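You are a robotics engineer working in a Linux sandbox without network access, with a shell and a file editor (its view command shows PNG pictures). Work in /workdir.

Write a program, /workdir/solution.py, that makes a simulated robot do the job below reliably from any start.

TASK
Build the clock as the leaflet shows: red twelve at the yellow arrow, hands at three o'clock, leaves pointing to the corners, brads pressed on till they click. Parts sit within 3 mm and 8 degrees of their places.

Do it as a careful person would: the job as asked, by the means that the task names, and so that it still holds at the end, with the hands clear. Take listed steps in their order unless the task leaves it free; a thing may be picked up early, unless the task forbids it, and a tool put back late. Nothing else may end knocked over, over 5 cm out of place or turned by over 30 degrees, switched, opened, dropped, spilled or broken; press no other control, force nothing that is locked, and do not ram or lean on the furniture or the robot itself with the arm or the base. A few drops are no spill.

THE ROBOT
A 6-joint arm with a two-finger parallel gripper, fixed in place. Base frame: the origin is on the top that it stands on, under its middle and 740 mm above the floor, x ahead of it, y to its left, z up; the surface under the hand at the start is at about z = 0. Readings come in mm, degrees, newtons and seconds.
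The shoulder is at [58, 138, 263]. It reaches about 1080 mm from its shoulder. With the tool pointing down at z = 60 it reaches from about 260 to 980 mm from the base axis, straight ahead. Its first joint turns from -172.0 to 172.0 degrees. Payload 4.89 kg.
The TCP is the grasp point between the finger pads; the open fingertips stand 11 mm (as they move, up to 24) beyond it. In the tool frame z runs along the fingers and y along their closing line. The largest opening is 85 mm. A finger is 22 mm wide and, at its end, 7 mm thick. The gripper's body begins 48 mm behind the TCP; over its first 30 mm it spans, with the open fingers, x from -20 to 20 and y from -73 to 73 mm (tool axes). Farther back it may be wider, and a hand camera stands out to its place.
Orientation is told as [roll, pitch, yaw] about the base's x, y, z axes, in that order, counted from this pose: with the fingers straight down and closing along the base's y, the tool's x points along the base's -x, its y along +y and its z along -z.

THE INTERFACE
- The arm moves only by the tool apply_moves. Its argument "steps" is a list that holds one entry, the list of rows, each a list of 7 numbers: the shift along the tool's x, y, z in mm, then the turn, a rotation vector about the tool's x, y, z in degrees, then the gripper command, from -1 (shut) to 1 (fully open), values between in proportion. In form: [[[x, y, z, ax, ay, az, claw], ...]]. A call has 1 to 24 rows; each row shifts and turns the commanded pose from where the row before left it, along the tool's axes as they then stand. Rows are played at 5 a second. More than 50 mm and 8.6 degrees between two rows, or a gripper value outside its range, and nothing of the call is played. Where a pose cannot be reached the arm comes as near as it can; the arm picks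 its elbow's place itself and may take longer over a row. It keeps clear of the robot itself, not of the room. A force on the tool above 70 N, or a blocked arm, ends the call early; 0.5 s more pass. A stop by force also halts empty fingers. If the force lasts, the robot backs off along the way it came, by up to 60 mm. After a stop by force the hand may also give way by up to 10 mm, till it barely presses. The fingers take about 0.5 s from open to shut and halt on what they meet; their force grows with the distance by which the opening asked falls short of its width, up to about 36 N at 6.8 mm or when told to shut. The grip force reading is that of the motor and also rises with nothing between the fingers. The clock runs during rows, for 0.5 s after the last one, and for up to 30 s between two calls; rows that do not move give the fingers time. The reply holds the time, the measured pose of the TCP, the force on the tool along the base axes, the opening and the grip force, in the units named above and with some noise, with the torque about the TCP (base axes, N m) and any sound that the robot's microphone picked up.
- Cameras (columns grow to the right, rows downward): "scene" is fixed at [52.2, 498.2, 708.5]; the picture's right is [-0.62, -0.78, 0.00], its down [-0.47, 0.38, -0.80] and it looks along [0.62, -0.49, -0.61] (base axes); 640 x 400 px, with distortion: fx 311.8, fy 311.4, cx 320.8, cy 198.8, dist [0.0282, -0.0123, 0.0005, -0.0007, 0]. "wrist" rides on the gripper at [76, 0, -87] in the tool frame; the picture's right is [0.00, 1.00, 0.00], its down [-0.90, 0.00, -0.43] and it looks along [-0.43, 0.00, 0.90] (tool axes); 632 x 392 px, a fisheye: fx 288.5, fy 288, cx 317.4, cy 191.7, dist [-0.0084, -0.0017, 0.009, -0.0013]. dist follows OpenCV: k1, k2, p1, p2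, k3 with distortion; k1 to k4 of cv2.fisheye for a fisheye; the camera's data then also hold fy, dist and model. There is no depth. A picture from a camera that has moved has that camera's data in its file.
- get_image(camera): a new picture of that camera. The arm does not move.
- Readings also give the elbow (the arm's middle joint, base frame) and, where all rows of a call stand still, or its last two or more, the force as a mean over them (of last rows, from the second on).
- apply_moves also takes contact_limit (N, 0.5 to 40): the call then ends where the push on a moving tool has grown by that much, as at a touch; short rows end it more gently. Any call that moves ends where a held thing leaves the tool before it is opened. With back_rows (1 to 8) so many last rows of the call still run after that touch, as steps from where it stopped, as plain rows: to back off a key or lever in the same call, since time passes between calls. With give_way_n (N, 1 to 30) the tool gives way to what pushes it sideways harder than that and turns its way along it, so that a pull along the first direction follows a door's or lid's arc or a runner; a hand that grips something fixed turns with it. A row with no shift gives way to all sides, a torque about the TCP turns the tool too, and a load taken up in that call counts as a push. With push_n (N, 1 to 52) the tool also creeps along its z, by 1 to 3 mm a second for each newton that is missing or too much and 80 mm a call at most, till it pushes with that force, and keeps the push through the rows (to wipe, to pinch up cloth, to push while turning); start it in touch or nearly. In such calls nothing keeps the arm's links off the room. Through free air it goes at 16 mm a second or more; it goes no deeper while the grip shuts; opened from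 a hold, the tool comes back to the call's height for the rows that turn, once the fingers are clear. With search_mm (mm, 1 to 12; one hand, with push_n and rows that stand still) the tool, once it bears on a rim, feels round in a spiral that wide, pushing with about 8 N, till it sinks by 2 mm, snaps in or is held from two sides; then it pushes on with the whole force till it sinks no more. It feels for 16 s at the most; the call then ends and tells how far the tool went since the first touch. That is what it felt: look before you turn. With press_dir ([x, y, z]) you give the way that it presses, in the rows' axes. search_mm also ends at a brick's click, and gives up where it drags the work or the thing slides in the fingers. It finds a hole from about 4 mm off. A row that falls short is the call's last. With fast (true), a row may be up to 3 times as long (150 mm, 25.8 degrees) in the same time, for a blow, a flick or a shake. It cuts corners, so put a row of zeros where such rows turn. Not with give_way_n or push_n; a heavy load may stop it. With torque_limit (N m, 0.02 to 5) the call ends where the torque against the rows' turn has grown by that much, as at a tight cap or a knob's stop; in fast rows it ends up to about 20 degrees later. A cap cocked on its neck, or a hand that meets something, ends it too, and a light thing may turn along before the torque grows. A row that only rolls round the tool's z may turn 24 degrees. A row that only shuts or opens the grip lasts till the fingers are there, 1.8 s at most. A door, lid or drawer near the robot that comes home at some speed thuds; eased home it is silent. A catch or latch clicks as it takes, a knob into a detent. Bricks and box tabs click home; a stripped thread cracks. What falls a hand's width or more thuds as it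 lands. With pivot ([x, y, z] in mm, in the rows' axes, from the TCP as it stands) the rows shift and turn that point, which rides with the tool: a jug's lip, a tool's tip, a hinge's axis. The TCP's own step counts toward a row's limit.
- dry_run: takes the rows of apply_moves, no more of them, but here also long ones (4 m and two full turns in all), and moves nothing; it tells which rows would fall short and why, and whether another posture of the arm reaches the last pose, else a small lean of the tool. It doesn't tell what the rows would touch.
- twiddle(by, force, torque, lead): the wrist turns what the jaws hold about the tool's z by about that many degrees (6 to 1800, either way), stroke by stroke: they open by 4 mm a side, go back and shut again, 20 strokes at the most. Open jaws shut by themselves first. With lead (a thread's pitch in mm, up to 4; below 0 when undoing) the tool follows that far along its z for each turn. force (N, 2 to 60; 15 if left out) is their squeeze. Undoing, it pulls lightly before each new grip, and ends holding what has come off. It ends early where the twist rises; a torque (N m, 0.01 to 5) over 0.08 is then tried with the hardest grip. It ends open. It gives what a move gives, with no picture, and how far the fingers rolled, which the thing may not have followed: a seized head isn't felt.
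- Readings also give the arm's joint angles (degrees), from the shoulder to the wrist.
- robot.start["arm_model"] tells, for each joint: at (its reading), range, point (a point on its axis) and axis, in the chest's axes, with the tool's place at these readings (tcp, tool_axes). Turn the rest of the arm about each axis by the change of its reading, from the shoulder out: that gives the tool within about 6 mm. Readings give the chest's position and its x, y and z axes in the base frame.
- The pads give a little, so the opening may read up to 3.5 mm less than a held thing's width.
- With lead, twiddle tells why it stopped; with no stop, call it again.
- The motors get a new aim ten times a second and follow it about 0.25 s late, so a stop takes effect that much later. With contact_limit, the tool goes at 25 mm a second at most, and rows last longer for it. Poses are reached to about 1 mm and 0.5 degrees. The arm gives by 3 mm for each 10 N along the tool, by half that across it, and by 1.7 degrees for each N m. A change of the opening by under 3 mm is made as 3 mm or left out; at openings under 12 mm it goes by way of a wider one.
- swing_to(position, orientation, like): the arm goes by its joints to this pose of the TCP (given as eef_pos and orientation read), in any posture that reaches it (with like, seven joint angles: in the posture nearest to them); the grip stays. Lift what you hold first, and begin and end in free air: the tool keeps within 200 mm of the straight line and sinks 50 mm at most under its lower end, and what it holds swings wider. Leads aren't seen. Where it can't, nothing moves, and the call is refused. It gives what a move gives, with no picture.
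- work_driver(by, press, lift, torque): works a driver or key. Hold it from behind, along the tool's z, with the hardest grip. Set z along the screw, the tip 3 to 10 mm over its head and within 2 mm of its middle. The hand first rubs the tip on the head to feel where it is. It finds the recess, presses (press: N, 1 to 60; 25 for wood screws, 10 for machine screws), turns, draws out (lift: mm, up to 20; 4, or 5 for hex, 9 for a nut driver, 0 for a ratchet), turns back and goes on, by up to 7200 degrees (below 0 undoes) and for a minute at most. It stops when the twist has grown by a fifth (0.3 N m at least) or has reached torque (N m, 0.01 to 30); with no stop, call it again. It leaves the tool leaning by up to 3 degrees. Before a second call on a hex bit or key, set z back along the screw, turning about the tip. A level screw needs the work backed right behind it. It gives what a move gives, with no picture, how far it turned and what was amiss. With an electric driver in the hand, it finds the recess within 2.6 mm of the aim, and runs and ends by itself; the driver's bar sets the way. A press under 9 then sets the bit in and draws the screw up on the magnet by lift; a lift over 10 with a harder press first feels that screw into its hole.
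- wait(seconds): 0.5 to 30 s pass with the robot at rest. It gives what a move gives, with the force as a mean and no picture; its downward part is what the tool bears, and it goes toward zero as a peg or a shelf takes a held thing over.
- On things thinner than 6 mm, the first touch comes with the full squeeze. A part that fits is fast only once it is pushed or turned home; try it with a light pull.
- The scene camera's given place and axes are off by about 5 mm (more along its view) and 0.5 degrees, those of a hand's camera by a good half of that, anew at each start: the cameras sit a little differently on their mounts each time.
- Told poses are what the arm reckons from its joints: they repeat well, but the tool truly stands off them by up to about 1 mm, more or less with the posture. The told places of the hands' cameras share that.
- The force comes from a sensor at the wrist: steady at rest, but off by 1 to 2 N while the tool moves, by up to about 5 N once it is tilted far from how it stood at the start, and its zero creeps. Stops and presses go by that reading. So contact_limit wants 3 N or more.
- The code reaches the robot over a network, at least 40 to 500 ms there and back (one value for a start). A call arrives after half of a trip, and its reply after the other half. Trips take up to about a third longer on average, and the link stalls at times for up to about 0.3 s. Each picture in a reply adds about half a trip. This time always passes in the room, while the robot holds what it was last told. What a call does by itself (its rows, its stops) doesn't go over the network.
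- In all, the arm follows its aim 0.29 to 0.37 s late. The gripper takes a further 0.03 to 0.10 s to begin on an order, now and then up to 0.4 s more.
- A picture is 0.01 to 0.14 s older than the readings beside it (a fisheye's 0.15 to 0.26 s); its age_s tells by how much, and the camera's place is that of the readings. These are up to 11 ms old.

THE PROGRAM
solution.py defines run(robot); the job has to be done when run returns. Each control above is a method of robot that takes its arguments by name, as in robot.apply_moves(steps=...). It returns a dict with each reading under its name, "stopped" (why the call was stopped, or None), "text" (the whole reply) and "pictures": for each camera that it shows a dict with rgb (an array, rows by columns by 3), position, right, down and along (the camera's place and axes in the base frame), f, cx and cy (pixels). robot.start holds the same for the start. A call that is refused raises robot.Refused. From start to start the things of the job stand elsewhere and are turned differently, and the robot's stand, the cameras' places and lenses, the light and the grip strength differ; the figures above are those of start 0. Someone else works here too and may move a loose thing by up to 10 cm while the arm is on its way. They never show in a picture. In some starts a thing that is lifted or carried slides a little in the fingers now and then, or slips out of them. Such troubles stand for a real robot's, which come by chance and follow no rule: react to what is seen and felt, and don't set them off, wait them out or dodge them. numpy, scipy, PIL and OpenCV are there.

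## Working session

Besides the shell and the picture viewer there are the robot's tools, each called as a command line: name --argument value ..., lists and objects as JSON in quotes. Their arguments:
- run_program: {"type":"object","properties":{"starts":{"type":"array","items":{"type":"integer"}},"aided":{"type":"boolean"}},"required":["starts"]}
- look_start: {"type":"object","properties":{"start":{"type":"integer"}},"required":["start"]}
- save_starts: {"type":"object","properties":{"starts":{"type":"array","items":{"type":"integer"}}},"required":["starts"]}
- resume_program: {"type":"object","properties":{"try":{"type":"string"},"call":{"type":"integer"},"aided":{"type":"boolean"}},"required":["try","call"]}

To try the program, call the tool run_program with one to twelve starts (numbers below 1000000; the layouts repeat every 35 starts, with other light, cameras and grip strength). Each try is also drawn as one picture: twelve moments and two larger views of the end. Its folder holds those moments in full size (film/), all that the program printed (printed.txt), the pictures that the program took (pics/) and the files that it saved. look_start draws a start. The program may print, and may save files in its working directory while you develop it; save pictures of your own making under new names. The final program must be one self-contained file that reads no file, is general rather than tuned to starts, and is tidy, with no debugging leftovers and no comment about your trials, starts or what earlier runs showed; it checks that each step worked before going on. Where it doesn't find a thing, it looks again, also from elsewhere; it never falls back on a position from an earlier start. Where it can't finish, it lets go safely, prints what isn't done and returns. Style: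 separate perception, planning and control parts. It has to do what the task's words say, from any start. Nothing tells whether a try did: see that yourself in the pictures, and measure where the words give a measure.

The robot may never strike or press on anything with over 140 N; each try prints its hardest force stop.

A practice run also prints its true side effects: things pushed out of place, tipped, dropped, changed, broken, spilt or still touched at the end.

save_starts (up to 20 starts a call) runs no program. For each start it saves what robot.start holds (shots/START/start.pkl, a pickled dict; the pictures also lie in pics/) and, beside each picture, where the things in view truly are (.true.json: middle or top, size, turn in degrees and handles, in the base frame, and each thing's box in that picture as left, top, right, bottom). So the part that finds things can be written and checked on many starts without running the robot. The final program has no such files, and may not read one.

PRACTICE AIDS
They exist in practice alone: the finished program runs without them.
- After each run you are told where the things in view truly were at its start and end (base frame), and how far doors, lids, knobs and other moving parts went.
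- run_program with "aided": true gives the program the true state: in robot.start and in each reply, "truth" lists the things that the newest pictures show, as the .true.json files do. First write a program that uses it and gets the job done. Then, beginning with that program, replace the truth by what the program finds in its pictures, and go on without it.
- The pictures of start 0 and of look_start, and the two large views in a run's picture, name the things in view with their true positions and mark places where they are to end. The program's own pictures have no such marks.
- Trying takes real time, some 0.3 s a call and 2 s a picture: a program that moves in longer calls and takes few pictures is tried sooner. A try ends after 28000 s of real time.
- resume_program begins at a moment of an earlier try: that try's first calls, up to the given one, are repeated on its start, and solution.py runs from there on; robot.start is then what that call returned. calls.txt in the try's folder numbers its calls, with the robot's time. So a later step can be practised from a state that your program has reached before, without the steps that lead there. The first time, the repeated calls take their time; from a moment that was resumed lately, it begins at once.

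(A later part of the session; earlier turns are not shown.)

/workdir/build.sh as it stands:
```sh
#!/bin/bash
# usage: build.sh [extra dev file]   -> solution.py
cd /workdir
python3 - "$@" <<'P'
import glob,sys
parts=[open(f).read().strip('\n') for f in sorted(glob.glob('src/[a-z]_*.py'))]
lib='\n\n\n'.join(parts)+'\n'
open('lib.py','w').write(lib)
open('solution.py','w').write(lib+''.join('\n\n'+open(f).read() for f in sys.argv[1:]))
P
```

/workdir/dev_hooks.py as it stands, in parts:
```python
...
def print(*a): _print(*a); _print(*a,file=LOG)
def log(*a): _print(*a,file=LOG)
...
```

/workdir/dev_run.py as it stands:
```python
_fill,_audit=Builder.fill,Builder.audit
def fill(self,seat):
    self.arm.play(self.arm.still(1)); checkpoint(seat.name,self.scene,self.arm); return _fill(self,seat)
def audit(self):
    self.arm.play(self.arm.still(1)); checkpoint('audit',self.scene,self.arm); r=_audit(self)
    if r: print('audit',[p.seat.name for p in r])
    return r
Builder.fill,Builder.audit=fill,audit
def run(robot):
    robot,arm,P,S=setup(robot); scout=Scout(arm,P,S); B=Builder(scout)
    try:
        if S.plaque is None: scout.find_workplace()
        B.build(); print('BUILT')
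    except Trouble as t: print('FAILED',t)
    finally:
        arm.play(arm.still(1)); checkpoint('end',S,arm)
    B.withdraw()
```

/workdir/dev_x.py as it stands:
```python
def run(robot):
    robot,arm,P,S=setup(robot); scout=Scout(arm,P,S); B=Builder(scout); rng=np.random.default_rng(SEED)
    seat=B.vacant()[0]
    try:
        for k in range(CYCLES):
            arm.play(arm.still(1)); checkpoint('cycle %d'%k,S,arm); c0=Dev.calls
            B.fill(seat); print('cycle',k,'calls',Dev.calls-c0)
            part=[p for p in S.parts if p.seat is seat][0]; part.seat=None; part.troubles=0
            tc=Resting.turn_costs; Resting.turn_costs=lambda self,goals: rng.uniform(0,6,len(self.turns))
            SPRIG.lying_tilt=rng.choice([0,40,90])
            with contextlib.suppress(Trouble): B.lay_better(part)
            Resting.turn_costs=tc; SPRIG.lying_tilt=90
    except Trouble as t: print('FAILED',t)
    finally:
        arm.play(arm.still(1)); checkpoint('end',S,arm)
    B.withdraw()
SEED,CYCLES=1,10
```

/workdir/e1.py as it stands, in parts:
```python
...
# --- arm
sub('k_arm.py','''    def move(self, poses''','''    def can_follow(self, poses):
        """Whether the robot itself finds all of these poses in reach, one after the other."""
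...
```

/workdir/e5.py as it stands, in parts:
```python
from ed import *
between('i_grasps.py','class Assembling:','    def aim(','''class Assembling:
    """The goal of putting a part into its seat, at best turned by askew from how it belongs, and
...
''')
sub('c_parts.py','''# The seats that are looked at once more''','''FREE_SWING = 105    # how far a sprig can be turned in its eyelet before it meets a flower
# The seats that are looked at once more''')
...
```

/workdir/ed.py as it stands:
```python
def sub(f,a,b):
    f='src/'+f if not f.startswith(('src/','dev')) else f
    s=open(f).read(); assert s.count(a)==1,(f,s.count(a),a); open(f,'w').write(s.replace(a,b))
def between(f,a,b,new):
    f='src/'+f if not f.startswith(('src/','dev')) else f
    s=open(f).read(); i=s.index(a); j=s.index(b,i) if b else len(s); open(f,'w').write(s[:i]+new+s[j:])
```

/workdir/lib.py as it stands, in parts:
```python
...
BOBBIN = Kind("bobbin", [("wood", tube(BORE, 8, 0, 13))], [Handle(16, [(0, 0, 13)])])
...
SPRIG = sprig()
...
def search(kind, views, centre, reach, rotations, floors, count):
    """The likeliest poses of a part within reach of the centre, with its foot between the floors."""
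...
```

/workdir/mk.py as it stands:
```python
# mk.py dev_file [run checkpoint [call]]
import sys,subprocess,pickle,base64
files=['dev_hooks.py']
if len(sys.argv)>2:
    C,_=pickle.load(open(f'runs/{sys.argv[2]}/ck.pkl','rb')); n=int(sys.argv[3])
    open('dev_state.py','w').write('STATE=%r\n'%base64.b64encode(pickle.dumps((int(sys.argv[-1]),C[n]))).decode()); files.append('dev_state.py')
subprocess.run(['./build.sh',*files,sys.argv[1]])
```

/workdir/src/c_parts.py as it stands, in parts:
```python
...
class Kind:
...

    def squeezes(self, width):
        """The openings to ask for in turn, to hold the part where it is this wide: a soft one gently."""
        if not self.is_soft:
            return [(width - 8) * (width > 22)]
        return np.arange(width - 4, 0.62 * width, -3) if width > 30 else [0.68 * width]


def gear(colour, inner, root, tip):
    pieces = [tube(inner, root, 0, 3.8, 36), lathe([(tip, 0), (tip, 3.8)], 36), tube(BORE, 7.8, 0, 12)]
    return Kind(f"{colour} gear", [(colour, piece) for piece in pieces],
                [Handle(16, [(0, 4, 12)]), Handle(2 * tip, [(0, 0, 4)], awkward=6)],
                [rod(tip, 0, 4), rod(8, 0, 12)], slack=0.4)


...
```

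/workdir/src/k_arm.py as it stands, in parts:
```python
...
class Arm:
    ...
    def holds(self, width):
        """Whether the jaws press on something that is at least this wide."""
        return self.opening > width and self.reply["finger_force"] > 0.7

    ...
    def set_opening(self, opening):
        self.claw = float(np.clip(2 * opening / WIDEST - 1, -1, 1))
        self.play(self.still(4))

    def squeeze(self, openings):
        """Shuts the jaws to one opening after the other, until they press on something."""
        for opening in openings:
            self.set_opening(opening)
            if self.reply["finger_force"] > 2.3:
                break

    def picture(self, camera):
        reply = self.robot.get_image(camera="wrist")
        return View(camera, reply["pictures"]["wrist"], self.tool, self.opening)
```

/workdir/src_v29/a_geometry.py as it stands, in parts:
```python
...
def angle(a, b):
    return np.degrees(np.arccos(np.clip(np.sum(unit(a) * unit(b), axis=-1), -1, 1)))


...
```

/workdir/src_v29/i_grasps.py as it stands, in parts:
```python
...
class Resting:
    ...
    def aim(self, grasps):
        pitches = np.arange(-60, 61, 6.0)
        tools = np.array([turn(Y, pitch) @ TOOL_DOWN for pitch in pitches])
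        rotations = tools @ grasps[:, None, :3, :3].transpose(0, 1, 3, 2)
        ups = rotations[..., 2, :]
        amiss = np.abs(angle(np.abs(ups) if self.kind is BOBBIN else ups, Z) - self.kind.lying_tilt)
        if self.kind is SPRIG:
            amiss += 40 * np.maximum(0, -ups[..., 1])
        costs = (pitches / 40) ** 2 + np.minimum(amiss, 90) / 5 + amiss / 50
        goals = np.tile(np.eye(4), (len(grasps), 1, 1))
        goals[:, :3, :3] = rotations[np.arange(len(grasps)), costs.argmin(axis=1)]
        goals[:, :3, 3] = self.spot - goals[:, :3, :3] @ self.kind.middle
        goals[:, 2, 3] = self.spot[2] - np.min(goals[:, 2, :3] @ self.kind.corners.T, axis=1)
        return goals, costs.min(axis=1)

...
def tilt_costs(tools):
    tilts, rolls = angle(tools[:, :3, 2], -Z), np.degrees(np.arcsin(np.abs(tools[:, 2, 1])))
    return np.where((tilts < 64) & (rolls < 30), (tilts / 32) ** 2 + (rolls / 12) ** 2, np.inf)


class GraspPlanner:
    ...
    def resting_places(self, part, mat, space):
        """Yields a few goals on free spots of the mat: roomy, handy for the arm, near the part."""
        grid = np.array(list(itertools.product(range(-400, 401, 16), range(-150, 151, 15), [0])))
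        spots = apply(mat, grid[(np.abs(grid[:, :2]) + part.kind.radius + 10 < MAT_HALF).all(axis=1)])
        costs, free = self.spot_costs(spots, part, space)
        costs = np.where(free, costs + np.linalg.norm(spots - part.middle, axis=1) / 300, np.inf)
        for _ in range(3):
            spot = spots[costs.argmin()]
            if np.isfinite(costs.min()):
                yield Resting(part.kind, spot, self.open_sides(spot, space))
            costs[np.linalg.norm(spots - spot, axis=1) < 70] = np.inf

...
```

```bash
cd /workdir && cut -c1-190 runs/037_start7/log.txt | grep -v "before\|above\|measured" | head -170
```

```text
== #534 cycle 0 t=965 cpu=1
    542 take leaf sprig [ 375.27 -320.25    6.76] 88.85 w 6.0 5.5 tilt 1.28 0.0 tip [  3.05  -1.76 -14.  ] short 0.0
    548 measure 1.31 [-0.01 -0.05  0.07] 0.33
    548 gap -1.17
    550 grip 4.4 37.4 [ 0.31 -0.15  0.03]
    554 set down [618.5  228.32  14.93] 90.2
    563 take leaf sprig [618.68 227.37  14.77] 89.78 w 42.78 5.5 tilt 53.81 36.1 tip [ 1.1  12.31  0.43] short 6.9
    569 measure 1.21 [ 0.14 -0.06  0.17] 0.33
    569 gap -1.11
    573 grip 32.8 3.5 [-0.05  0.16 -0.32]
    578 plaque 0.63 [ 0.67  0.7  -0.  ]
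    581 in hand 0.52 0.53 [ 0.2   1.26 -1.14] 7.64 [-0.08  1.15 -1.03] [-0.05 -0.53  6.92]
    581 stem 0.91 [-0.18 -0.22 -0.37]
    581 after  T:[-0.3  0.7 -0.3] yaw+3.3 tilt 1/0
    581 line up 37.53 37.53 5.18
    584 height 6.25 5.18 [-0.2  0.5  1.5]
    587 plaque 0.39 [-0.25  0.04  0.03]
    587 on seat 1.21 [ 0.1  -0.26 -0.31] [ 0.04  0.12 43.62]
    595 plaque 0.74 [-0.07 -0.62 -0.17]
    595 on seat 1.41 [ 0.34 -1.11  0.37] [ 0.04  0.12 44.17]
    595 seated T:[-0.6  0.8  0.4] yaw-0.3 tilt 0/0 T:[ 4.  -9.9  0.8] yaw+43.9 tilt 0/0
    595 take leaf sprig [314.32  28.28  27.56] 0.0 w 16.0 5.5 tilt 6.0 6.01 tip [-0.   -7.1   2.26] short 0.03
    600 measure 1.49 [ 0.03 -0.08  0.03] 0.1
    604 grip 13.2 10.5 [ 0.11 -1.06 -0.11]
    605 turned sprig 44.14 0.03 [0.2, 0.3, 0.3]
    608 plaque 0.54 [-0.33 -0.24 -0.16]
    608 on seat 1.47 [-0.13 -1.53  1.03] [-0.01  0.12  1.08]
    608 seated T:[ 0.3  1.2 -0.1] yaw-0.2 tilt 0/0 T:[ 0.2 -0.6  0.9] yaw+0.9 tilt 0/0
cycle 0 calls 74
    608 take leaf sprig [313.65  27.63  28.13] 0.0 w 16.0 5.5 tilt 6.0 48.0 tip [-0.   -7.1   2.26] short 0.62
    612 measure 1.54 [-0.05 -0.19  0.23] 0.68
    614 grip 12.8 14.1 [ 0.19  0.63 -0.51]
    619 set down [545.75 289.87  19.97] 41.9
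== #635 cycle 1 t=1166 cpu=17
    642 take leaf sprig [519.96 345.31  12.53] 164.19 w 6.0 5.5 tilt 26.6 48.0 tip [ 7.93  0.   -8.9 ] short 0.0
    648 measure 1.22 [-0.06  0.07 -0.02] 0.23
    648 gap -7.04
    651 grip 4.4 37.9 [-0.12 -0.47 -0.63]
    655 set down [543.12 278.22  25.45] 90.1
    664 take leaf sprig [540.32 275.71  14.85] 90.57 w 42.78 5.5 tilt 60.65 30.1 tip [ 0.57 12.59  0.54] short 5.83
    668 measure 1.22 [-0.28  0.14  0.73] 0.88
    668 gap -0.48
    674 grip 32.4 3.7 [ 0.42 -0.32 -0.19]
    679 plaque 0.63 [0.43 0.53 0.06]
    682 in hand 0.52 0.54 [ 0.5   1.16 -1.5 ] 9.17 [ 0.07  1.19 -1.16] [-0.12 -0.91  9.14]
    682 stem 0.94 [-0.15 -0.68 -0.17]
    682 after  T:[ 0.2  1.3 -0.1] yaw+2.7 tilt 2/0
    682 line up 53.88 53.88 4.34
    686 height 5.73 4.34 [-0.8  0.6  2. ]
    689 plaque 0.61 [-0.02  0.27 -0.03]
    689 on seat 1.3 [ 0.08 -0.24 -0.3 ] [ 0.05  0.12 60.25]
    697 plaque 0.71 [-0.13 -0.93  0.16]
    697 on seat 1.4 [ 0.83 -0.88  0.54] [ 0.05  0.11 60.99]
    697 seated T:[-0.6  0.6  0.2] yaw-0.2 tilt 0/0 T:[  7.9 -12.3   0.7] yaw+60.8 tilt 0/0
    697 take leaf sprig [314.89  27.94  27.82] 0.0 w 16.0 5.5 tilt 12.0 12.01 tip [-0.   -7.03  3.49] short 0.0
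    702 measure 1.48 [ 0.04 -0.03  0.05] 0.12
    704 grip 12.8 15.6 [ 0.04 -0.13  0.21]
    705 turned sprig 61.1 0.0 [-2.4, 1.6, 0.7]
    708 plaque 0.51 [-0.74  0.26 -0.14]
    708 on seat 1.46 [ 0.7  -0.44  1.76] [-0.01  0.12  0.28]
    708 seated T:[ 0.6  0.4 -1. ] yaw-0.6 tilt 0/0 T:[ 1.3 -0.1  0.8] yaw-0.3 tilt 0/0
cycle 1 calls 73
    708 take leaf sprig [314.43  28.2   28.97] 0.0 w 16.0 5.5 tilt 6.0 48.0 tip [-0.   -7.1   2.26] short 0.62
    712 measure 1.53 [ 0.19 -0.14 -0.75] 0.32
    714 grip 13.2 10.5 [0.22 0.49 0.11]
    719 set down [542.8  287.69  18.41] 41.8
== #736 cycle 2 t=1364 cpu=29
    742 take leaf sprig [477.18 306.63   6.77] 90.2 w 42.78 5.5 tilt 6.44 6.0 tip [-7.43  8.94 -1.98] short 0.0
    747 measure 1.04 [ 0.06 -0.07  0.17] 0.31
    747 gap -9.12
    753 grip 29.6 2.5 [-0.33  0.35 -0.11]
    757 set down [542.45 293.71  14.26] 90.3
    766 take leaf sprig [544.11 286.16  14.42] 90.14 w 42.78 5.5 tilt 60.15 29.89 tip [-0.57 12.59  0.54] short 6.07
    770 measure 1.19 [-0.44 -0.01  0.95] 1.04
    770 gap -1.06
    774 grip 32.4 3.2 [-0.25  0.44  0.06]
    778 plaque 0.66 [ 0.7  -0.06 -0.14]
    781 in hand 0.51 0.51 [ 0.52 -1.15 -0.77] -9.31 [ 0.01 -1.23 -0.71] [-0.08  0.81 -9.9 ]
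    781 stem 0.98 [-0.26 -0.47 -0.53]
    781 after  T:[ 0.4  0.3 -0.6] yaw-2.2 tilt 1/0
    781 line up -39.2 -39.2 4.8
    784 height 5.22 4.8 [0.2 0.1 0.2]
    787 plaque 0.57 [-0.23  0.99  0.3 ]
    787 on seat 1.28 [0.   0.01 0.28] [ -0.05   0.11 -41.85]
    794 plaque 0.78 [ 0.16 -0.66  0.16]
    794 on seat 1.41 [ 0.01 -0.01  0.45] [ -0.05   0.11 -41.9 ]
    794 seated T:[0.4 1.  0.1] yaw-0.3 tilt 0/0 T:[ 3.7 10.5  0.6] yaw-42.2 tilt 0/0
    794 take leaf sprig [314.35  29.02  27.9 ] 0.0 w 16.0 5.5 tilt 12.0 12.01 tip [-0.   -7.03  3.49] short 0.0
    798 measure 1.48 [-0.19 -0.   -0.23] 0.19
    800 grip 12.8 14.5 [ 0.21  0.15 -0.4 ]
    801 turned sprig -42.44 0.0 [0.4, 0.2, 0.5]
    804 plaque 0.51 [-0.98  0.27 -0.12]
    804 on seat 1.46 [-0.75 -0.09  0.37] [-0.01  0.12 -0.3 ]
    804 seated T:[-0.2  1.   0.2] yaw-0.1 tilt 0/0 T:[-0.9  0.9  0.6] yaw-0.4 tilt 0/0
cycle 2 calls 68
    804 take leaf sprig [313.17  28.55  27.76] 0.0 w 16.0 5.5 tilt 6.0 48.0 tip [-0.   -7.2   3.25] short 0.0
    808 measure 1.53 [-0.21  0.06  0.14] 0.12
    810 grip 12.8 14.1 [ 0.29 -0.27 -0.52]
    815 set down [543.31 288.32  19.22] 42.1
== #832 cycle 3 t=1542 cpu=42
    838 take leaf sprig [478.27 307.05  12.57] 167.83 w 16.0 5.5 tilt 12.17 60.0 tip [-0.   -0.    4.98] short 0.0
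    843 measure 1.39 [ 0.04 -0.02 -0.14] 0.39
    843 gap -3.0
    845 grip 12.8 11.6 [-0.32 -0.08 -0.25]
    849 set down [557.57 286.49  21.85] 120.1
    858 take leaf sprig [548.13 274.79  20.05] 171.15 w 16.0 5.5 tilt 8.85 60.0 tip [-0.   -0.    4.98] short 0.0
    863 measure 1.37 [ 0.1  -0.05  0.27] 0.54
    863 gap -2.91
    865 grip 12.4 15.9 [ 0.17  0.14 -0.79]
    869 set down [552.66 291.91  19.42] 120.1
    878 take leaf sprig [540.76 279.71  19.95] 171.6 w 16.0 5.5 tilt 8.4 60.0 tip [-0.   -0.    4.98] short 0.0
    882 measure 1.38 [0.   0.01 0.1 ] 0.12
    882 gap -3.11
    884 grip 13.2 11.0 [-0.16 -0.2  -0.07]
    888 set down [552.15 292.69  20.06] 120.1
    897 take leaf sprig [547.74 276.04  20.1 ] 171.66 w 16.0 5.5 tilt 8.34 60.0 tip [ 0.   -0.    4.98] short 0.0
    901 measure 1.36 [-0.04 -0.01 -0.14] 0.22
    901 gap -3.12
    903 grip 12.8 9.9 [ 0.39  0.64 -0.52]
    907 set down [559.94 283.97  19.5 ] 119.8
    916 take leaf sprig [553.09 268.79  20.29] 171.71 w 16.0 5.5 tilt 8.29 60.0 tip [-0.   -0.    4.98] short 0.0
    920 measure 1.37 [-0.02  0.03  0.09] 0.9
    920 gap -2.64
    923 grip 12.8 13.7 [-0.33  0.1  -0.35]
    927 set down [565.6  272.28  20.25] 119.7
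    936 take leaf sprig [548.39 276.24  20.41] 171.66 w 16.0 5.5 tilt 8.34 60.0 tip [-0.   -0.    4.98] short 0.0
    940 measure 1.37 [ 0.03  0.01 -0.01] 0.35
    940 gap -2.63
    942 grip 13.2 9.5 [ 0.36  0.58 -0.12]
    946 set down [551.04 293.07  19.83] 120.3
    955 take leaf sprig [544.36 276.14  20.33] 171.25 w 16.0 5.5 tilt 8.75 60.0 tip [ 0.   -0.    4.98] short 0.0
    959 measure 1.35 [0.06 0.01 0.17] 0.15
    959 gap -2.85
    961 grip 12.8 10.9 [-0.55 -0.31 -0.4 ]
    965 set down [548.77 294.4   20.01] 119.8
    974 take leaf sprig [540.52 278.43  19.85] 171.48 w 16.0 5.5 tilt 8.52 60.0 tip [ 0.   -0.    4.98] short 0.0
    978 measure 1.34 [0.17 0.01 0.45] 0.19
    978 gap -2.92
    981 grip 13.2 11.2 [-0.6  -0.44  0.01]
    985 set down [549.25 294.43  20.39] 119.8
    994 take leaf sprig [545.47 278.35  20.53] 170.86 w 16.0 5.5 tilt 9.14 60.0 tip [-0.   -0.    4.98] short 0.0
    999 measure 1.37 [-0.02  0.08  0.23] 0.58
    999 gap -2.7
    1002 grip 13.2 10.6 [-0.23  0.4  -0.32]
    1007 set down [565.07 273.77  20.38] 119.8
    1016 take leaf sprig [547.84 277.43  20.31] 171.64 w 16.0 5.5 tilt 8.36 60.0 tip [-0.   -0.    4.98] short 0.0
    1020 measure 1.36 [0.07 0.02 0.27] 0.34
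    1020 gap -2.45
    1024 grip 12.8 16.1 [ 0.06 -0.17  0.42]
    1028 set down [550.64 292.71  19.77] 120.1
    1037 take leaf sprig [547.94 275.15  20.24] 170.81 w 16.0 5.5 tilt 9.19 60.0 tip [ 0.   -0.    4.98] short 0.0
    1041 measure 1.37 [-0.11 -0.    0.07] 0.3
    1041 gap -3.18
    1045 grip 12.4 15.2 [ 0.24 -0.42 -0.16]
    1049 set down [558.56 283.71  19.6 ] 119.9
    1058 take leaf sprig [551.14 268.22  20.19] 171.53 w 16.0 5.5 tilt 8.47 60.0 tip [-0.   -0.    4.98] short 0.0
    1062 measure 1.37 [-0.08  0.04  0.21] 0.51
    1062 gap -2.73
    1064 grip 13.2 10.2 [ 0.39  0.23 -0.73]
    1068 set down [565.27 272.79  20.07] 120.2
    1077 take leaf sprig [548.28 277.11  20.4 ] 171.69 w 16.0 5.5 tilt 8.31 60.0 tip [-0.   -0.    4.98] short 0.0
    1081 measure 1.36 [ 0.01 -0.02  0.02] 0.3
    1081 gap -2.6
    1083 grip 13.2 10.2 [ 0.25  0.11 -0.48]
    1087 set down [551.5  293.22  19.72] 119.6
    1096 take leaf sprig [546.62 276.53  20.34] 171.19 w 16.0 5.5 tilt 8.81 60.0 tip [ 0.   -0.    4.98] short 0.0
    1100 measure 1.35 [-0.01  0.03  0.07] 0.26
    1100 gap -2.88
    1102 grip 12.4 15.7 [-0.32 -0.36 -0.34]
    1106 set down [559.85 284.82  19.68] 119.9
```

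```bash
cd /workdir && python3 - <<'E'
from ed import *
sub('i_grasps.py','''        amiss = np.abs(angle(np.abs(ups) if self.kind is BOBBIN else ups, Z) - self.kind.lying_tilt)
        if self.kind is SPRIG:
            amiss += 40 * np.maximum(0, -ups[..., 1])
''','''        tilts = angle(np.abs(ups) if self.kind is BOBBIN else ups, Z)
        amiss = np.abs(tilts - self.kind.lying_tilt) + 2 * np.clip(tilts - 100, 0, 15)
        if self.kind is SPRIG:
            amiss += 40 * np.maximum(0, -ups[..., 1])
''')
sub('i_grasps.py','''    tilts, rolls = angle(tools[:, :3, 2], -Z), np.degrees(np.arcsin(np.abs(tools[:, 2, 1])))
''','''    tilts, rolls = angle(tools[:, :3, 2], -Z), np.abs(90 - angle(tools[:, :3, 1], Z))
''')
sub('i_grasps.py','''        """Yields a few goals on free spots of the mat: roomy, handy for the arm, near the part."""''','''        """Yields a few goals on other free spots of the mat: roomy, handy for the arm, and near."""''')
sub('i_grasps.py','''        costs = np.where(free, costs + np.linalg.norm(spots - part.middle, axis=1) / 300, np.inf)
''','''        away = np.linalg.norm(spots - part.middle, axis=1)
        costs = np.where(free, costs + away / 300 + (away < 50), np.inf)
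''')
E
grep -n "def angle" -A6 src/a_geometry.py; sed -i 's/SEED,CYCLES=1,10/SEED,CYCLES=2,9/' dev_x.py; python3 mk.py dev_x.py 037_start7 832
```

```text
39:def angle(a, b):
40-    return np.degrees(np.arccos(np.clip(np.sum(unit(a) * unit(b), axis=-1), -1, 1)))
41-
42-
43-def heading(v):
44-    return np.degrees(np.arctan2(v[1], v[0]))
45-
```

resume_program --try "037_start7" --call 832 --aided true

```text
start 7: the program ran to its end; ended at 2802 s after 693 calls; force stops 0; side effects: none; picture: runs/038_start7/film.png
truly, at the start (base frame, mm): clock plaque middle [442.0, 53.0, 35.0], turned -135.0 degrees; cream dial ring middle [283.0, -120.0, 12.0], turned -95.0 degrees; short hour hand middle [565.0, 218.0, 13.0], turned -45.0 degrees; long minute hand middle [631.0, 285.0, 12.0], turned -45.0 degrees; gold gear middle [652.0, 91.0, 14.0], turned 28.0 degrees; teal gear middle [601.0, 157.0, 14.0], turned 80.0 degrees; orange gear middle [735.0, 262.0, 14.0], turned -34.0 degrees; wooden bobbin middle [866.0, 156.0, 7.0], turned -46.0 degrees; white gear middle [762.0, 106.0, 14.0], turned 142.0 degrees; wooden bobbin middle [623.0, 227.0, 15.0], turned 153.0 degrees; red cast flower middle [315.0, -364.0, 16.0], turned 97.0 degrees; yellow cast flower middle [265.0, -296.0, 24.0], turned -132.0 degrees; red cast flower middle [336.0, -265.0, 28.0], turned -69.0 degrees; blue cast flower middle [435.0, -166.0, 28.0], turned -135.0 degrees; green leaf sprig middle [173.0, -193.0, 26.0], turned 135.0 degrees; green leaf sprig middle [374.0, -332.0, 14.0], turned -95.0 degrees
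truly, at the end (base frame, mm): clock plaque middle [445.0, 55.0, 35.0], turned -135.0 degrees; cream dial ring middle [445.0, 54.0, 32.0], turned -135.0 degrees; short hour hand middle [435.0, 46.0, 43.0], turned 131.0 degrees; long minute hand middle [461.0, 38.0, 51.0], turned -138.0 degrees; gold gear middle [550.0, 86.0, 34.0], turned 29.0 degrees; teal gear middle [473.0, 163.0, 34.0], turned 81.0 degrees; orange gear middle [506.0, 118.0, 47.0], turned -34.0 degrees; wooden bobbin middle [507.0, 118.0, 35.0], turned -50.0 degrees; white gear middle [533.0, 44.0, 47.0], turned 98.0 degrees; wooden bobbin middle [533.0, 45.0, 35.0], turned 142.0 degrees; red cast flower middle [356.0, 60.0, 30.0], turned 65.0 degrees; yellow cast flower middle [358.0, 4.0, 30.0], turned -28.0 degrees; red cast flower middle [396.0, -34.0, 30.0], turned -84.0 degrees; blue cast flower middle [450.0, -35.0, 30.0], turned -90.0 degrees; green leaf sprig middle [480.0, -100.0, 20.0], turned -114.0 degrees; green leaf sprig middle [562.0, 276.0, 22.0], turned 42.0 degrees
lower leaves: the part did not go into its seat
cycle 0 calls 142
cycle 1 calls 1
cycle 2 calls 68
cycle 3 calls 67
cycle 4 calls 19
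cycle 5 calls 18
cycle 6 calls 53
lower leaves: the part did not go into its seat
lower leaves: the part has slipped out of the fingers
cycle 7 calls 123
cycle 8 calls 1
```

```bash
cd /workdir && cut -c1-170 runs/038_start7/log.txt | grep -v "before\|above\|measure\| gap \|plaque \|on seat" | sed -n 1,75p; echo ...;  sed -n '/cycle 7 t/,$p' runs/038_start7/log.txt | cut -c1-190 | grep -v "before\|above\|measure\| gap \|plaque \|on seat"
```

```text
== #833 cycle 0 t=1543 cpu=1
    839 take leaf sprig [478.19 307.08  12.77] 167.77 w 6.0 5.5 tilt 30.55 48.0 tip [-7.93  0.   -8.9 ] short 0.0
    848 grip 4.4 37.6 [-0.22 -1.06 -0.34]
    852 set down [541.62 293.57  24.52] 90.2
    861 take leaf sprig [536.54 294.79  14.58] 91.05 w 42.78 5.5 tilt 61.05 29.89 tip [-1.45 12.12 -1.19] short 7.8
    870 grip 32.4 6.8 [-0.24 -0.26 -0.44]
    878 in hand 0.4 0.45 [ 0.17 -1.66 -0.51] -0.84 [-0.97 -1.85 -0.33] [ 0.03 -3.78  5.85]
    878 stem 0.92 [-0.43 -2.55 -1.05]
    878 after  T:[ 1.   3.2 -2.8] yaw-10.8 tilt 7/0
    878 line up -30.73 -45.73 6.06
    884 in hand 0.38 0.43 [-0.76  1.11  1.07] 0.39 [-0.64  2.33  1.3 ] [-0.07 -4.56  8.  ]
    884 stem 0.88 [-0.07 -0.51 -0.18]
    884 after  T:[ 0.5  2.9 -1.2] yaw-10.8 tilt 7/0
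    884 line up -45.45 -45.45 7.12
    886 height 14.88 7.12 [0.2 0.1 0. ]
    893 in hand 0.41 0.45 [-0.4   1.58  2.17] 2.74 [-0.18  1.81  2.38] [-0.08 -3.29  5.85]
    893 stem 0.85 [-0.01 -1.29 -0.19]
    893 after  T:[ 0.6  1.5 -1.3] yaw-14.5 tilt 6/0
    893 line up -42.72 -42.72 8.0
    897 height 15.3 8.0 [ 0.1  0.1 -0.6]
    904 in hand 0.48 0.5 [-0.31 -0.44  2.91] -4.43 [-0.44 -0.15  3.  ] [ 0.01 -1.68 -1.17]
    904 stem 0.72 [-0.11 -1.27 -0.37]
    904 after  T:[ 0.5  1.6 -0.2] yaw-11.1 tilt 4/0
    908 set down [573.29 261.72  17.34] 90.17
lower leaves: the part did not go into its seat
    917 take leaf sprig [573.19 258.66  14.78] 89.59 w 42.78 5.5 tilt 59.6 29.89 tip [-1.45 12.12 -1.19] short 7.8
    926 grip 31.2 9.3 [-0.54 -0.25 -0.41]
    933 in hand 0.48 0.49 [ 1.02 -2.03  0.13] -11.94 [ 0.26 -2.25  0.28] [ -0.12   1.24 -13.64]
    933 stem 0.92 [-0.56 -1.7  -1.23]
    933 after  T:[ 0.8  2.6 -2.2] yaw-4.2 tilt 5/0
    933 line up -42.25 -57.25 6.65
    939 in hand 0.45 0.48 [-0.47  1.78  0.58] 3.39 [-0.57  1.95  0.6 ] [-0.1  -3.26  9.06]
    939 stem 0.9 [-0.31 -1.22 -0.71]
    939 after  T:[ 0.4  2.9 -2.2] yaw-7.6 tilt 4/1
    939 line up -53.69 -53.69 6.51
    941 height 7.12 6.51 [0.  0.4 0.1]
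    951 seated T:[ 1.  -0.   0.4] yaw-0.5 tilt 0/0 T:[ 8.9 12.9  0.8] yaw-64.4 tilt 0/0
    951 take leaf sprig [314.73  28.71  27.64] 0.0 w 44.44 5.5 tilt 24.0 23.89 tip [-3.86 13.56  5.  ] short 0.3
    960 grip 38.8 3.1 [-0.61 -1.   -0.93]
    967 in hand 0.58 0.58 [-0.6   1.44  0.44] 2.86 [-0.18  1.42  0.11] [0.01 0.41 3.26]
    967 stem 0.97 [-0.03  0.22  0.  ]
    967 after  T:[ 0.3 -0.8 -0.3] yaw-1.7 tilt 1/0
    967 line up 2.27 -0.0 0.05
    971 height 7.77 1.6 [ 1.4  0.  -1.5]
    972 height 1.87 1.6 [ 2.7 -0.6  1.3]
    975 seated T:[-0.9  0.9  0.2] yaw-1.9 tilt 0/0 T:[-0.4  0.9  0.9] yaw-2.5 tilt 0/0
cycle 0 calls 142
    975 take leaf sprig [314.89  28.57  27.81] 0.0 w 44.44 5.5 tilt 54.0 36.0 tip [ 9.22 10.29  9.29] short 1.25
   #981 {'contact_limit': 4} [298.1, 11.1, 57.0] F [-1.0, 1.5, 0.8] op 55.2 0.1 {'out of reach, approached as far as the arm can': "row 6 (row 6: the arm would meet the r
    981 grip 55.2 0.1 [  1.07  -2.08 -14.95]
== #992 cycle 1 t=1813 cpu=26
    993 seated T:[-0.6  1.4  0.5] yaw-0.8 tilt 0/0 T:[-0.3  0.8  0.7] yaw-2.2 tilt 0/0
cycle 1 calls 1
    993 take leaf sprig [314.61  27.83  27.5 ] 0.0 w 16.0 5.5 tilt 6.0 6.0 tip [-0.   -7.1   2.26] short 0.0
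    1000 grip 13.2 9.7 [-0.01  0.47  0.02]
    1004 set down [556.9  283.62  21.21] 0.5
== #1014 cycle 2 t=1856 cpu=30
    1014 take leaf sprig [548.4  266.75  14.62] 90.03 w 42.78 5.5 tilt 0.37 0.0 tip [-7.28  9.03  6.24] short 0.0
    1023 grip 32.8 2.6 [-0.05  0.29  0.2 ]
    1027 set down [589.94 235.39  14.83] 89.7
    1036 take leaf sprig [592.23 237.02  14.53] 90.04 w 42.78 5.5 tilt 48.07 41.89 tip [-1.64 12.02  0.39] short 8.08
    1047 grip 32.4 2.5 [-0.02 -0.52 -0.54]
    1055 in hand 0.52 0.53 [ 0.15 -1.69 -0.49] -14.22 [-0.07 -1.61 -0.34] [  0.01  -0.56 -13.63]
    1055 stem 0.73 [-0.05 -0.22 -0.19]
    1055 after  T:[-0.   0.6  0.2] yaw-1.4 tilt 2/0
    1055 line up -44.04 -44.04 7.26
    1059 height 7.29 7.26 [-0.5  0.7  0.1]
   #1064 dry row 11 (row 11: the arm would meet the robot's body; short by 3.0 mm and 0.0 degrees; no clear posture reaches
    1070 seated T:[-0.1  0.4  0.3] yaw-1.0 tilt 0/0 T:[3.4 9.5 0.8] yaw-43.2 tilt 0/0
    1070 take leaf sprig [315.79  28.57  27.66] 0.0 w 16.0 5.5 tilt 12.0 12.01 tip [-0.   -7.03  3.49] short 0.0
    1078 grip 13.2 9.7 [ 0.1   0.21 -0.14]
    1079 turned sprig -42.87 0.0 [0.2, 0.1, 0.6]
    1082 seated T:[ 0.2  1.3 -0.3] yaw-0.5 tilt 0/0 T:[-0.1  0.6  0.8] yaw-0.3 tilt 0/0
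cycle 2 calls 68
    1082 take leaf sprig [314.76  28.3   28.35] 0.0 w 16.0 5.5 tilt 6.0 48.0 tip [-0.   -7.1   2.26] short 0.62
...
== #1360 cycle 7 t=2496 cpu=87
    1366 take leaf sprig [546.64 320.11  14.59] 89.89 w 42.78 5.5 tilt 53.9 35.89 tip [-1.62 12.04 -0.38] short 7.95
    1375 grip 30.8 5.9 [ 0.33 -0.49  0.32]
    1383 in hand 0.45 0.47 [-0.44 -1.22  0.73] 2.18 [-0.57 -1.09  0.83] [-0.05 -2.46  5.84]
    1383 stem 0.76 [-0.09 -1.05 -0.37]
    1383 after  T:[ 1.3  1.3 -1.4] yaw-13.6 tilt 4/0
    1383 line up -27.88 -27.88 8.22
    1387 height 14.27 8.22 [ 0.2  1.  -0.4]
    1394 in hand 0.51 0.52 [ 0.11 -0.37  2.63] -6.92 [-0.45 -0.25  2.82] [ 0.09 -1.41 -3.86]
    1394 stem 0.68 [-0.08 -1.   -0.37]
    1394 after  T:[ 0.5  1.6 -1.1] yaw-9.6 tilt 2/0
    1398 set down [563.31 271.58  16.29] 90.09
lower leaves: the part did not go into its seat
    1407 take leaf sprig [564.03 268.36  14.92] 89.45 w 42.78 5.5 tilt 53.45 35.89 tip [-1.62 12.04 -0.38] short 7.95
    1418 grip 30.0 2.5 [ 0.11  0.18 -0.38]
    1425 in hand 0.54 0.56 [ 2.1  -4.02 -1.53] -32.07 [ 0.22 -4.22 -1.09] [ -0.25   0.74 -33.56]
    1425 stem 0.9 [-0.36 -0.68 -0.92]
    1425 after  T:[ 0.6  1.1 -2.9] yaw-2.4 tilt 1/0
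    1425 line up -62.02 -77.02 5.37
    1431 in hand 0.54 0.53 [-0.75  0.64  1.22] -0.74 [-0.45  0.53  1.23] [ 0.03 -4.47  8.13]
    1431 stem 0.74 [-0.19 -0.89 -0.55]
    1431 after  T:[ 0.1  0.9 -1.3] yaw-1.7 tilt 0/0
    1431 line up -77.71 -77.71 6.6
    1433 height 7.21 6.6 [-0.5  0.3  3. ]
    1443 seated T:[ 1.  -0.   0.2] yaw+0.2 tilt 0/0 T:[12.9 14.   0.8] yaw-79.0 tilt 0/0
    1443 take leaf sprig [318.11  30.36  27.79] 0.0 w 44.44 5.5 tilt 24.0 23.89 tip [-3.47 13.46  5.92] short 0.0
    1454 grip 32.8 10.2 [ 0.9   0.35 -1.25]
lower leaves: the part has slipped out of the fingers
    1468 take leaf sprig [317.22  31.1   27.95] 0.0 w 16.0 5.5 tilt 12.0 12.01 tip [-0.   -7.03  3.49] short 0.0
    1474 grip 13.2 10.3 [ 0.34 -0.39  0.  ]
    1478 in hand 0.61 0.6 [-0.53 -0.73  0.  ] -0.58 [-0.35 -0.7  -0.31] [ 0.   -0.08 -0.53]
    1478 after  T:[ 0.7  1.  -0.2] yaw+0.3 tilt 1/0
    1478 line up -0.16 0.0 0.05
    1480 height 2.42 1.6 [0.7 0.2 0.9]
    1483 seated T:[-0.3  0.8 -0. ] yaw-0.0 tilt 0/0 T:[-0.3  1.1  0.9] yaw+0.1 tilt 0/0
cycle 7 calls 123
    1483 take leaf sprig [316.26  31.69  28.  ] 0.0 w 44.44 5.5 tilt 54.0 36.0 tip [ 9.22 10.29  9.29] short 1.25
   #1488 {'contact_limit': 4} [299.4, 15.8, 56.9] F [-0.9, 1.4, 1.2] op 55.2 0.0 {'out of reach, approached as far as the arm can': "row 6 (row 6: the arm would meet the robot's body; short 
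    1488 grip 55.2 0.0 [  1.08  -0.87 -14.73]
== #1499 cycle 8 t=2745 cpu=115
    1500 seated T:[-1.1  1.2 -0. ] yaw-0.4 tilt 0/0 T:[-1.   0.8  0.7] yaw+0.3 tilt 0/0
cycle 8 calls 1
    1500 take leaf sprig [317.09  31.35  28.03] 0.0 w 16.0 5.5 tilt 6.0 48.0 tip [-0.   -7.2   3.25] short 0.0
    1508 grip 13.2 11.0 [-0.49 -0.37 -0.04]
    1512 set down [548.13 282.42  19.09] 42.0
== #1523 end t=2798 cpu=120
```

```bash
cd /workdir && python3 - <<'E'
from ed import *
between('k_arm.py','    def squeeze(self, openings):','    def picture(','''    def squeeze(self, openings):
        """Shuts the jaws to one opening after the other, and a step more if they press on nothing."""
        for opening in openings:
            self.set_opening(opening)
        if opening > 20 and not self.holds(0):
            self.set_opening(opening - 3)

''')
between('c_parts.py','    def squeezes(self, width):','def gear(','''    def squeezes(self, width):
        """The openings to ask for in turn, to hold the part where it is this wide: a soft one gently."""
        if not self.is_soft:
            return [(width - 8) * (width > 22)]
        return width * np.array([0.91, 0.84, 0.765] if width > 30 else [0.68])


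''')
sub('k_arm.py','self.reply["finger_force"] > 0.7','self.reply["finger_force"] > 0.8')
E
sed -i 's/SEED,CYCLES=2,9/SEED,CYCLES=3,9/; s/rng.choice(\[0,40,90\])/rng.choice([0,0,30])/' dev_x.py; python3 mk.py dev_x.py 037_start7 832
cat > sl.py <<'E'
import sys,re
for r in sys.argv[1:]:
    out=''
    for l in open(f'runs/{r}/log.txt'):
        w=l.split()
        if l.startswith('=='): out+='\n'+' '.join(w[1:-2])+': '
        elif ' take ' in l:
            m=re.search(r'\] ([\d.]+) w ([\d.]+) [\d.]+ tilt ([\d.]+) ([\d.]+).* short ([\d.]+)',l); out+='| T%.0f w%.0f %.0f>%.0f s%.0f '%tuple(map(float,m.groups()))
        elif ' grip ' in l and w[1]=='grip': out+='g%s/%s '%(w[2],w[3])
        elif ' after ' in l: out+='['+l.split('T:')[-1].strip().replace('  ',' ').replace('yaw','y').replace('tilt ','t').replace('[','').replace(']','')+'] '
        elif ' height ' in l: out+='h%s '%w[2]
        elif 'set down' in l: out+='down '
        elif 'turned' in l: out+='turned '
        elif ' shove ' in l: out+='shove '
        elif 'left the tool' in l: out+='(left) '
        elif 'out of reach' in l: out+='(reach) '
        elif not l.startswith(' '): out+='<'+l.strip().split(': ')[-1][:40]+'> '
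    print(r,out)
E
```

```text
(no output)
```

resume_program --try "037_start7" --call 832 --aided true

```text
start 7: the program ran to its end; ended at 2396 s after 479 calls; force stops 0; side effects: none; picture: runs/039_start7/film.png
truly, at the start (base frame, mm): clock plaque middle [442.0, 53.0, 35.0], turned -135.0 degrees; cream dial ring middle [283.0, -120.0, 12.0], turned -95.0 degrees; short hour hand middle [565.0, 218.0, 13.0], turned -45.0 degrees; long minute hand middle [631.0, 285.0, 12.0], turned -45.0 degrees; gold gear middle [652.0, 91.0, 14.0], turned 28.0 degrees; teal gear middle [601.0, 157.0, 14.0], turned 80.0 degrees; orange gear middle [735.0, 262.0, 14.0], turned -34.0 degrees; wooden bobbin middle [866.0, 156.0, 7.0], turned -46.0 degrees; white gear middle [762.0, 106.0, 14.0], turned 142.0 degrees; wooden bobbin middle [623.0, 227.0, 15.0], turned 153.0 degrees; red cast flower middle [315.0, -364.0, 16.0], turned 97.0 degrees; yellow cast flower middle [265.0, -296.0, 24.0], turned -132.0 degrees; red cast flower middle [336.0, -265.0, 28.0], turned -69.0 degrees; blue cast flower middle [435.0, -166.0, 28.0], turned -135.0 degrees; green leaf sprig middle [173.0, -193.0, 26.0], turned 135.0 degrees; green leaf sprig middle [374.0, -332.0, 14.0], turned -95.0 degrees
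truly, at the end (base frame, mm): clock plaque middle [443.0, 53.0, 35.0], turned -135.0 degrees; cream dial ring middle [442.0, 52.0, 32.0], turned -134.0 degrees; short hour hand middle [433.0, 44.0, 43.0], turned 132.0 degrees; long minute hand middle [458.0, 36.0, 51.0], turned -135.0 degrees; gold gear middle [548.0, 85.0, 34.0], turned 29.0 degrees; teal gear middle [469.0, 161.0, 34.0], turned 81.0 degrees; orange gear middle [503.0, 118.0, 47.0], turned -34.0 degrees; wooden bobbin middle [503.0, 117.0, 35.0], turned -50.0 degrees; white gear middle [531.0, 43.0, 47.0], turned 98.0 degrees; wooden bobbin middle [530.0, 44.0, 35.0], turned 142.0 degrees; red cast flower middle [354.0, 58.0, 30.0], turned 92.0 degrees; yellow cast flower middle [356.0, 2.0, 30.0], turned -27.0 degrees; red cast flower middle [394.0, -36.0, 30.0], turned -83.0 degrees; blue cast flower middle [448.0, -37.0, 30.0], turned -90.0 degrees; green leaf sprig middle [480.0, -100.0, 20.0], turned -114.0 degrees; green leaf sprig middle [541.0, 277.0, 13.0], turned 163.0 degrees
cycle 0 calls 69
cycle 1 calls 64
cycle 2 calls 19
cycle 3 calls 18
cycle 4 calls 21
cycle 5 calls 19
cycle 6 calls 19
cycle 7 calls 39
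cycle 8 calls 20
```

```bash
cd /workdir && python3 sl.py 039_start7
```

```text
039_start7 
#833 cycle 0: | T168 w6 30>48 s0 g4.4/37.6 down | T91 w43 61>30 s8 (left) g33.2/1.0 [0.1 0.2 0.  y-0.9 t1/0] h6.72 | T0 w16 12>12 s0 g12.8/14.3 turned <cycle 0 calls 69> | T0 w16 6>36 s0 g12.8/15.1 down 
#923 cycle 1: | T90 w28 9>0 s0 g22.0/14.3 down | T91 w43 61>30 s6 (left) g32.8/2.3 [-1.2 0.9 0.4 y+0.6 t0/0] h6.05 | T0 w16 12>12 s0 g13.2/14.9 turned <cycle 1 calls 64> | T0 w16 6>6 s0 g12.8/14.0 down 
#1006 cycle 2: | T38 w16 33>6 s0 g13.2/10.3 [0.1 1.2 1.1 y+0.5 t1/0] h1.93 <cycle 2 calls 19> | T0 w16 6>6 s0 g12.8/14.9 down 
#1045 cycle 3: | T38 w16 34>6 s0 g12.8/15.9 [-0.3 1.3 0.7 y+0.8 t0/0] h1.53 <cycle 3 calls 18> | T0 w16 6>6 s0 g13.2/10.2 down 
#1084 cycle 4: | T37 w16 33>6 s0 g13.2/10.8 [-0.8 1.  0.4 y+0.7 t1/0] h1.52 <cycle 4 calls 21> | T0 w16 6>6 s0 g12.8/14.5 down 
#1125 cycle 5: | T38 w16 33>6 s0 g13.2/9.7 [-0.2 0.3 0.5 y+0.6 t3/0] h2.0 <cycle 5 calls 19> | T0 w16 6>6 s0 g13.2/9.0 down 
#1164 cycle 6: | T38 w16 33>6 s0 g13.2/11.0 [-0.1 1.4 -0.3 y+1.0 t1/0] h1.65 <cycle 6 calls 19> | T0 w16 6>6 s0 g12.8/14.4 down 
#1204 cycle 7: | T37 w16 33>6 s0 g12.8/16.4 [ 0.6 1.4 -0.5 y+1.2 t2/0] h14.2 [ 1.7 2.2 -1.7 y+1.3 t3/0] h13.61 [ 1.1 1.5 -2.1 y+0.8 t3/0] h13.25 [ 1.5 1.5 -2.  y+1.2 t4/0] h1.48 <cycle 7 calls 39> | T0 w16 6>6 s0 g13.2/9.4 down 
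#1267 cycle 8: | T38 w16 34>6 s0 g13.2/11.0 [ 0.5 1.4 -0.3 y+1.0 t1/0] h1.53 <cycle 8 calls 20> | T0 w16 6>6 s0 g12.8/16.2 down 
#1309 end: 
```

```bash
cd /workdir && python3 mk.py dev_run.py
```

```text
(no output)
```

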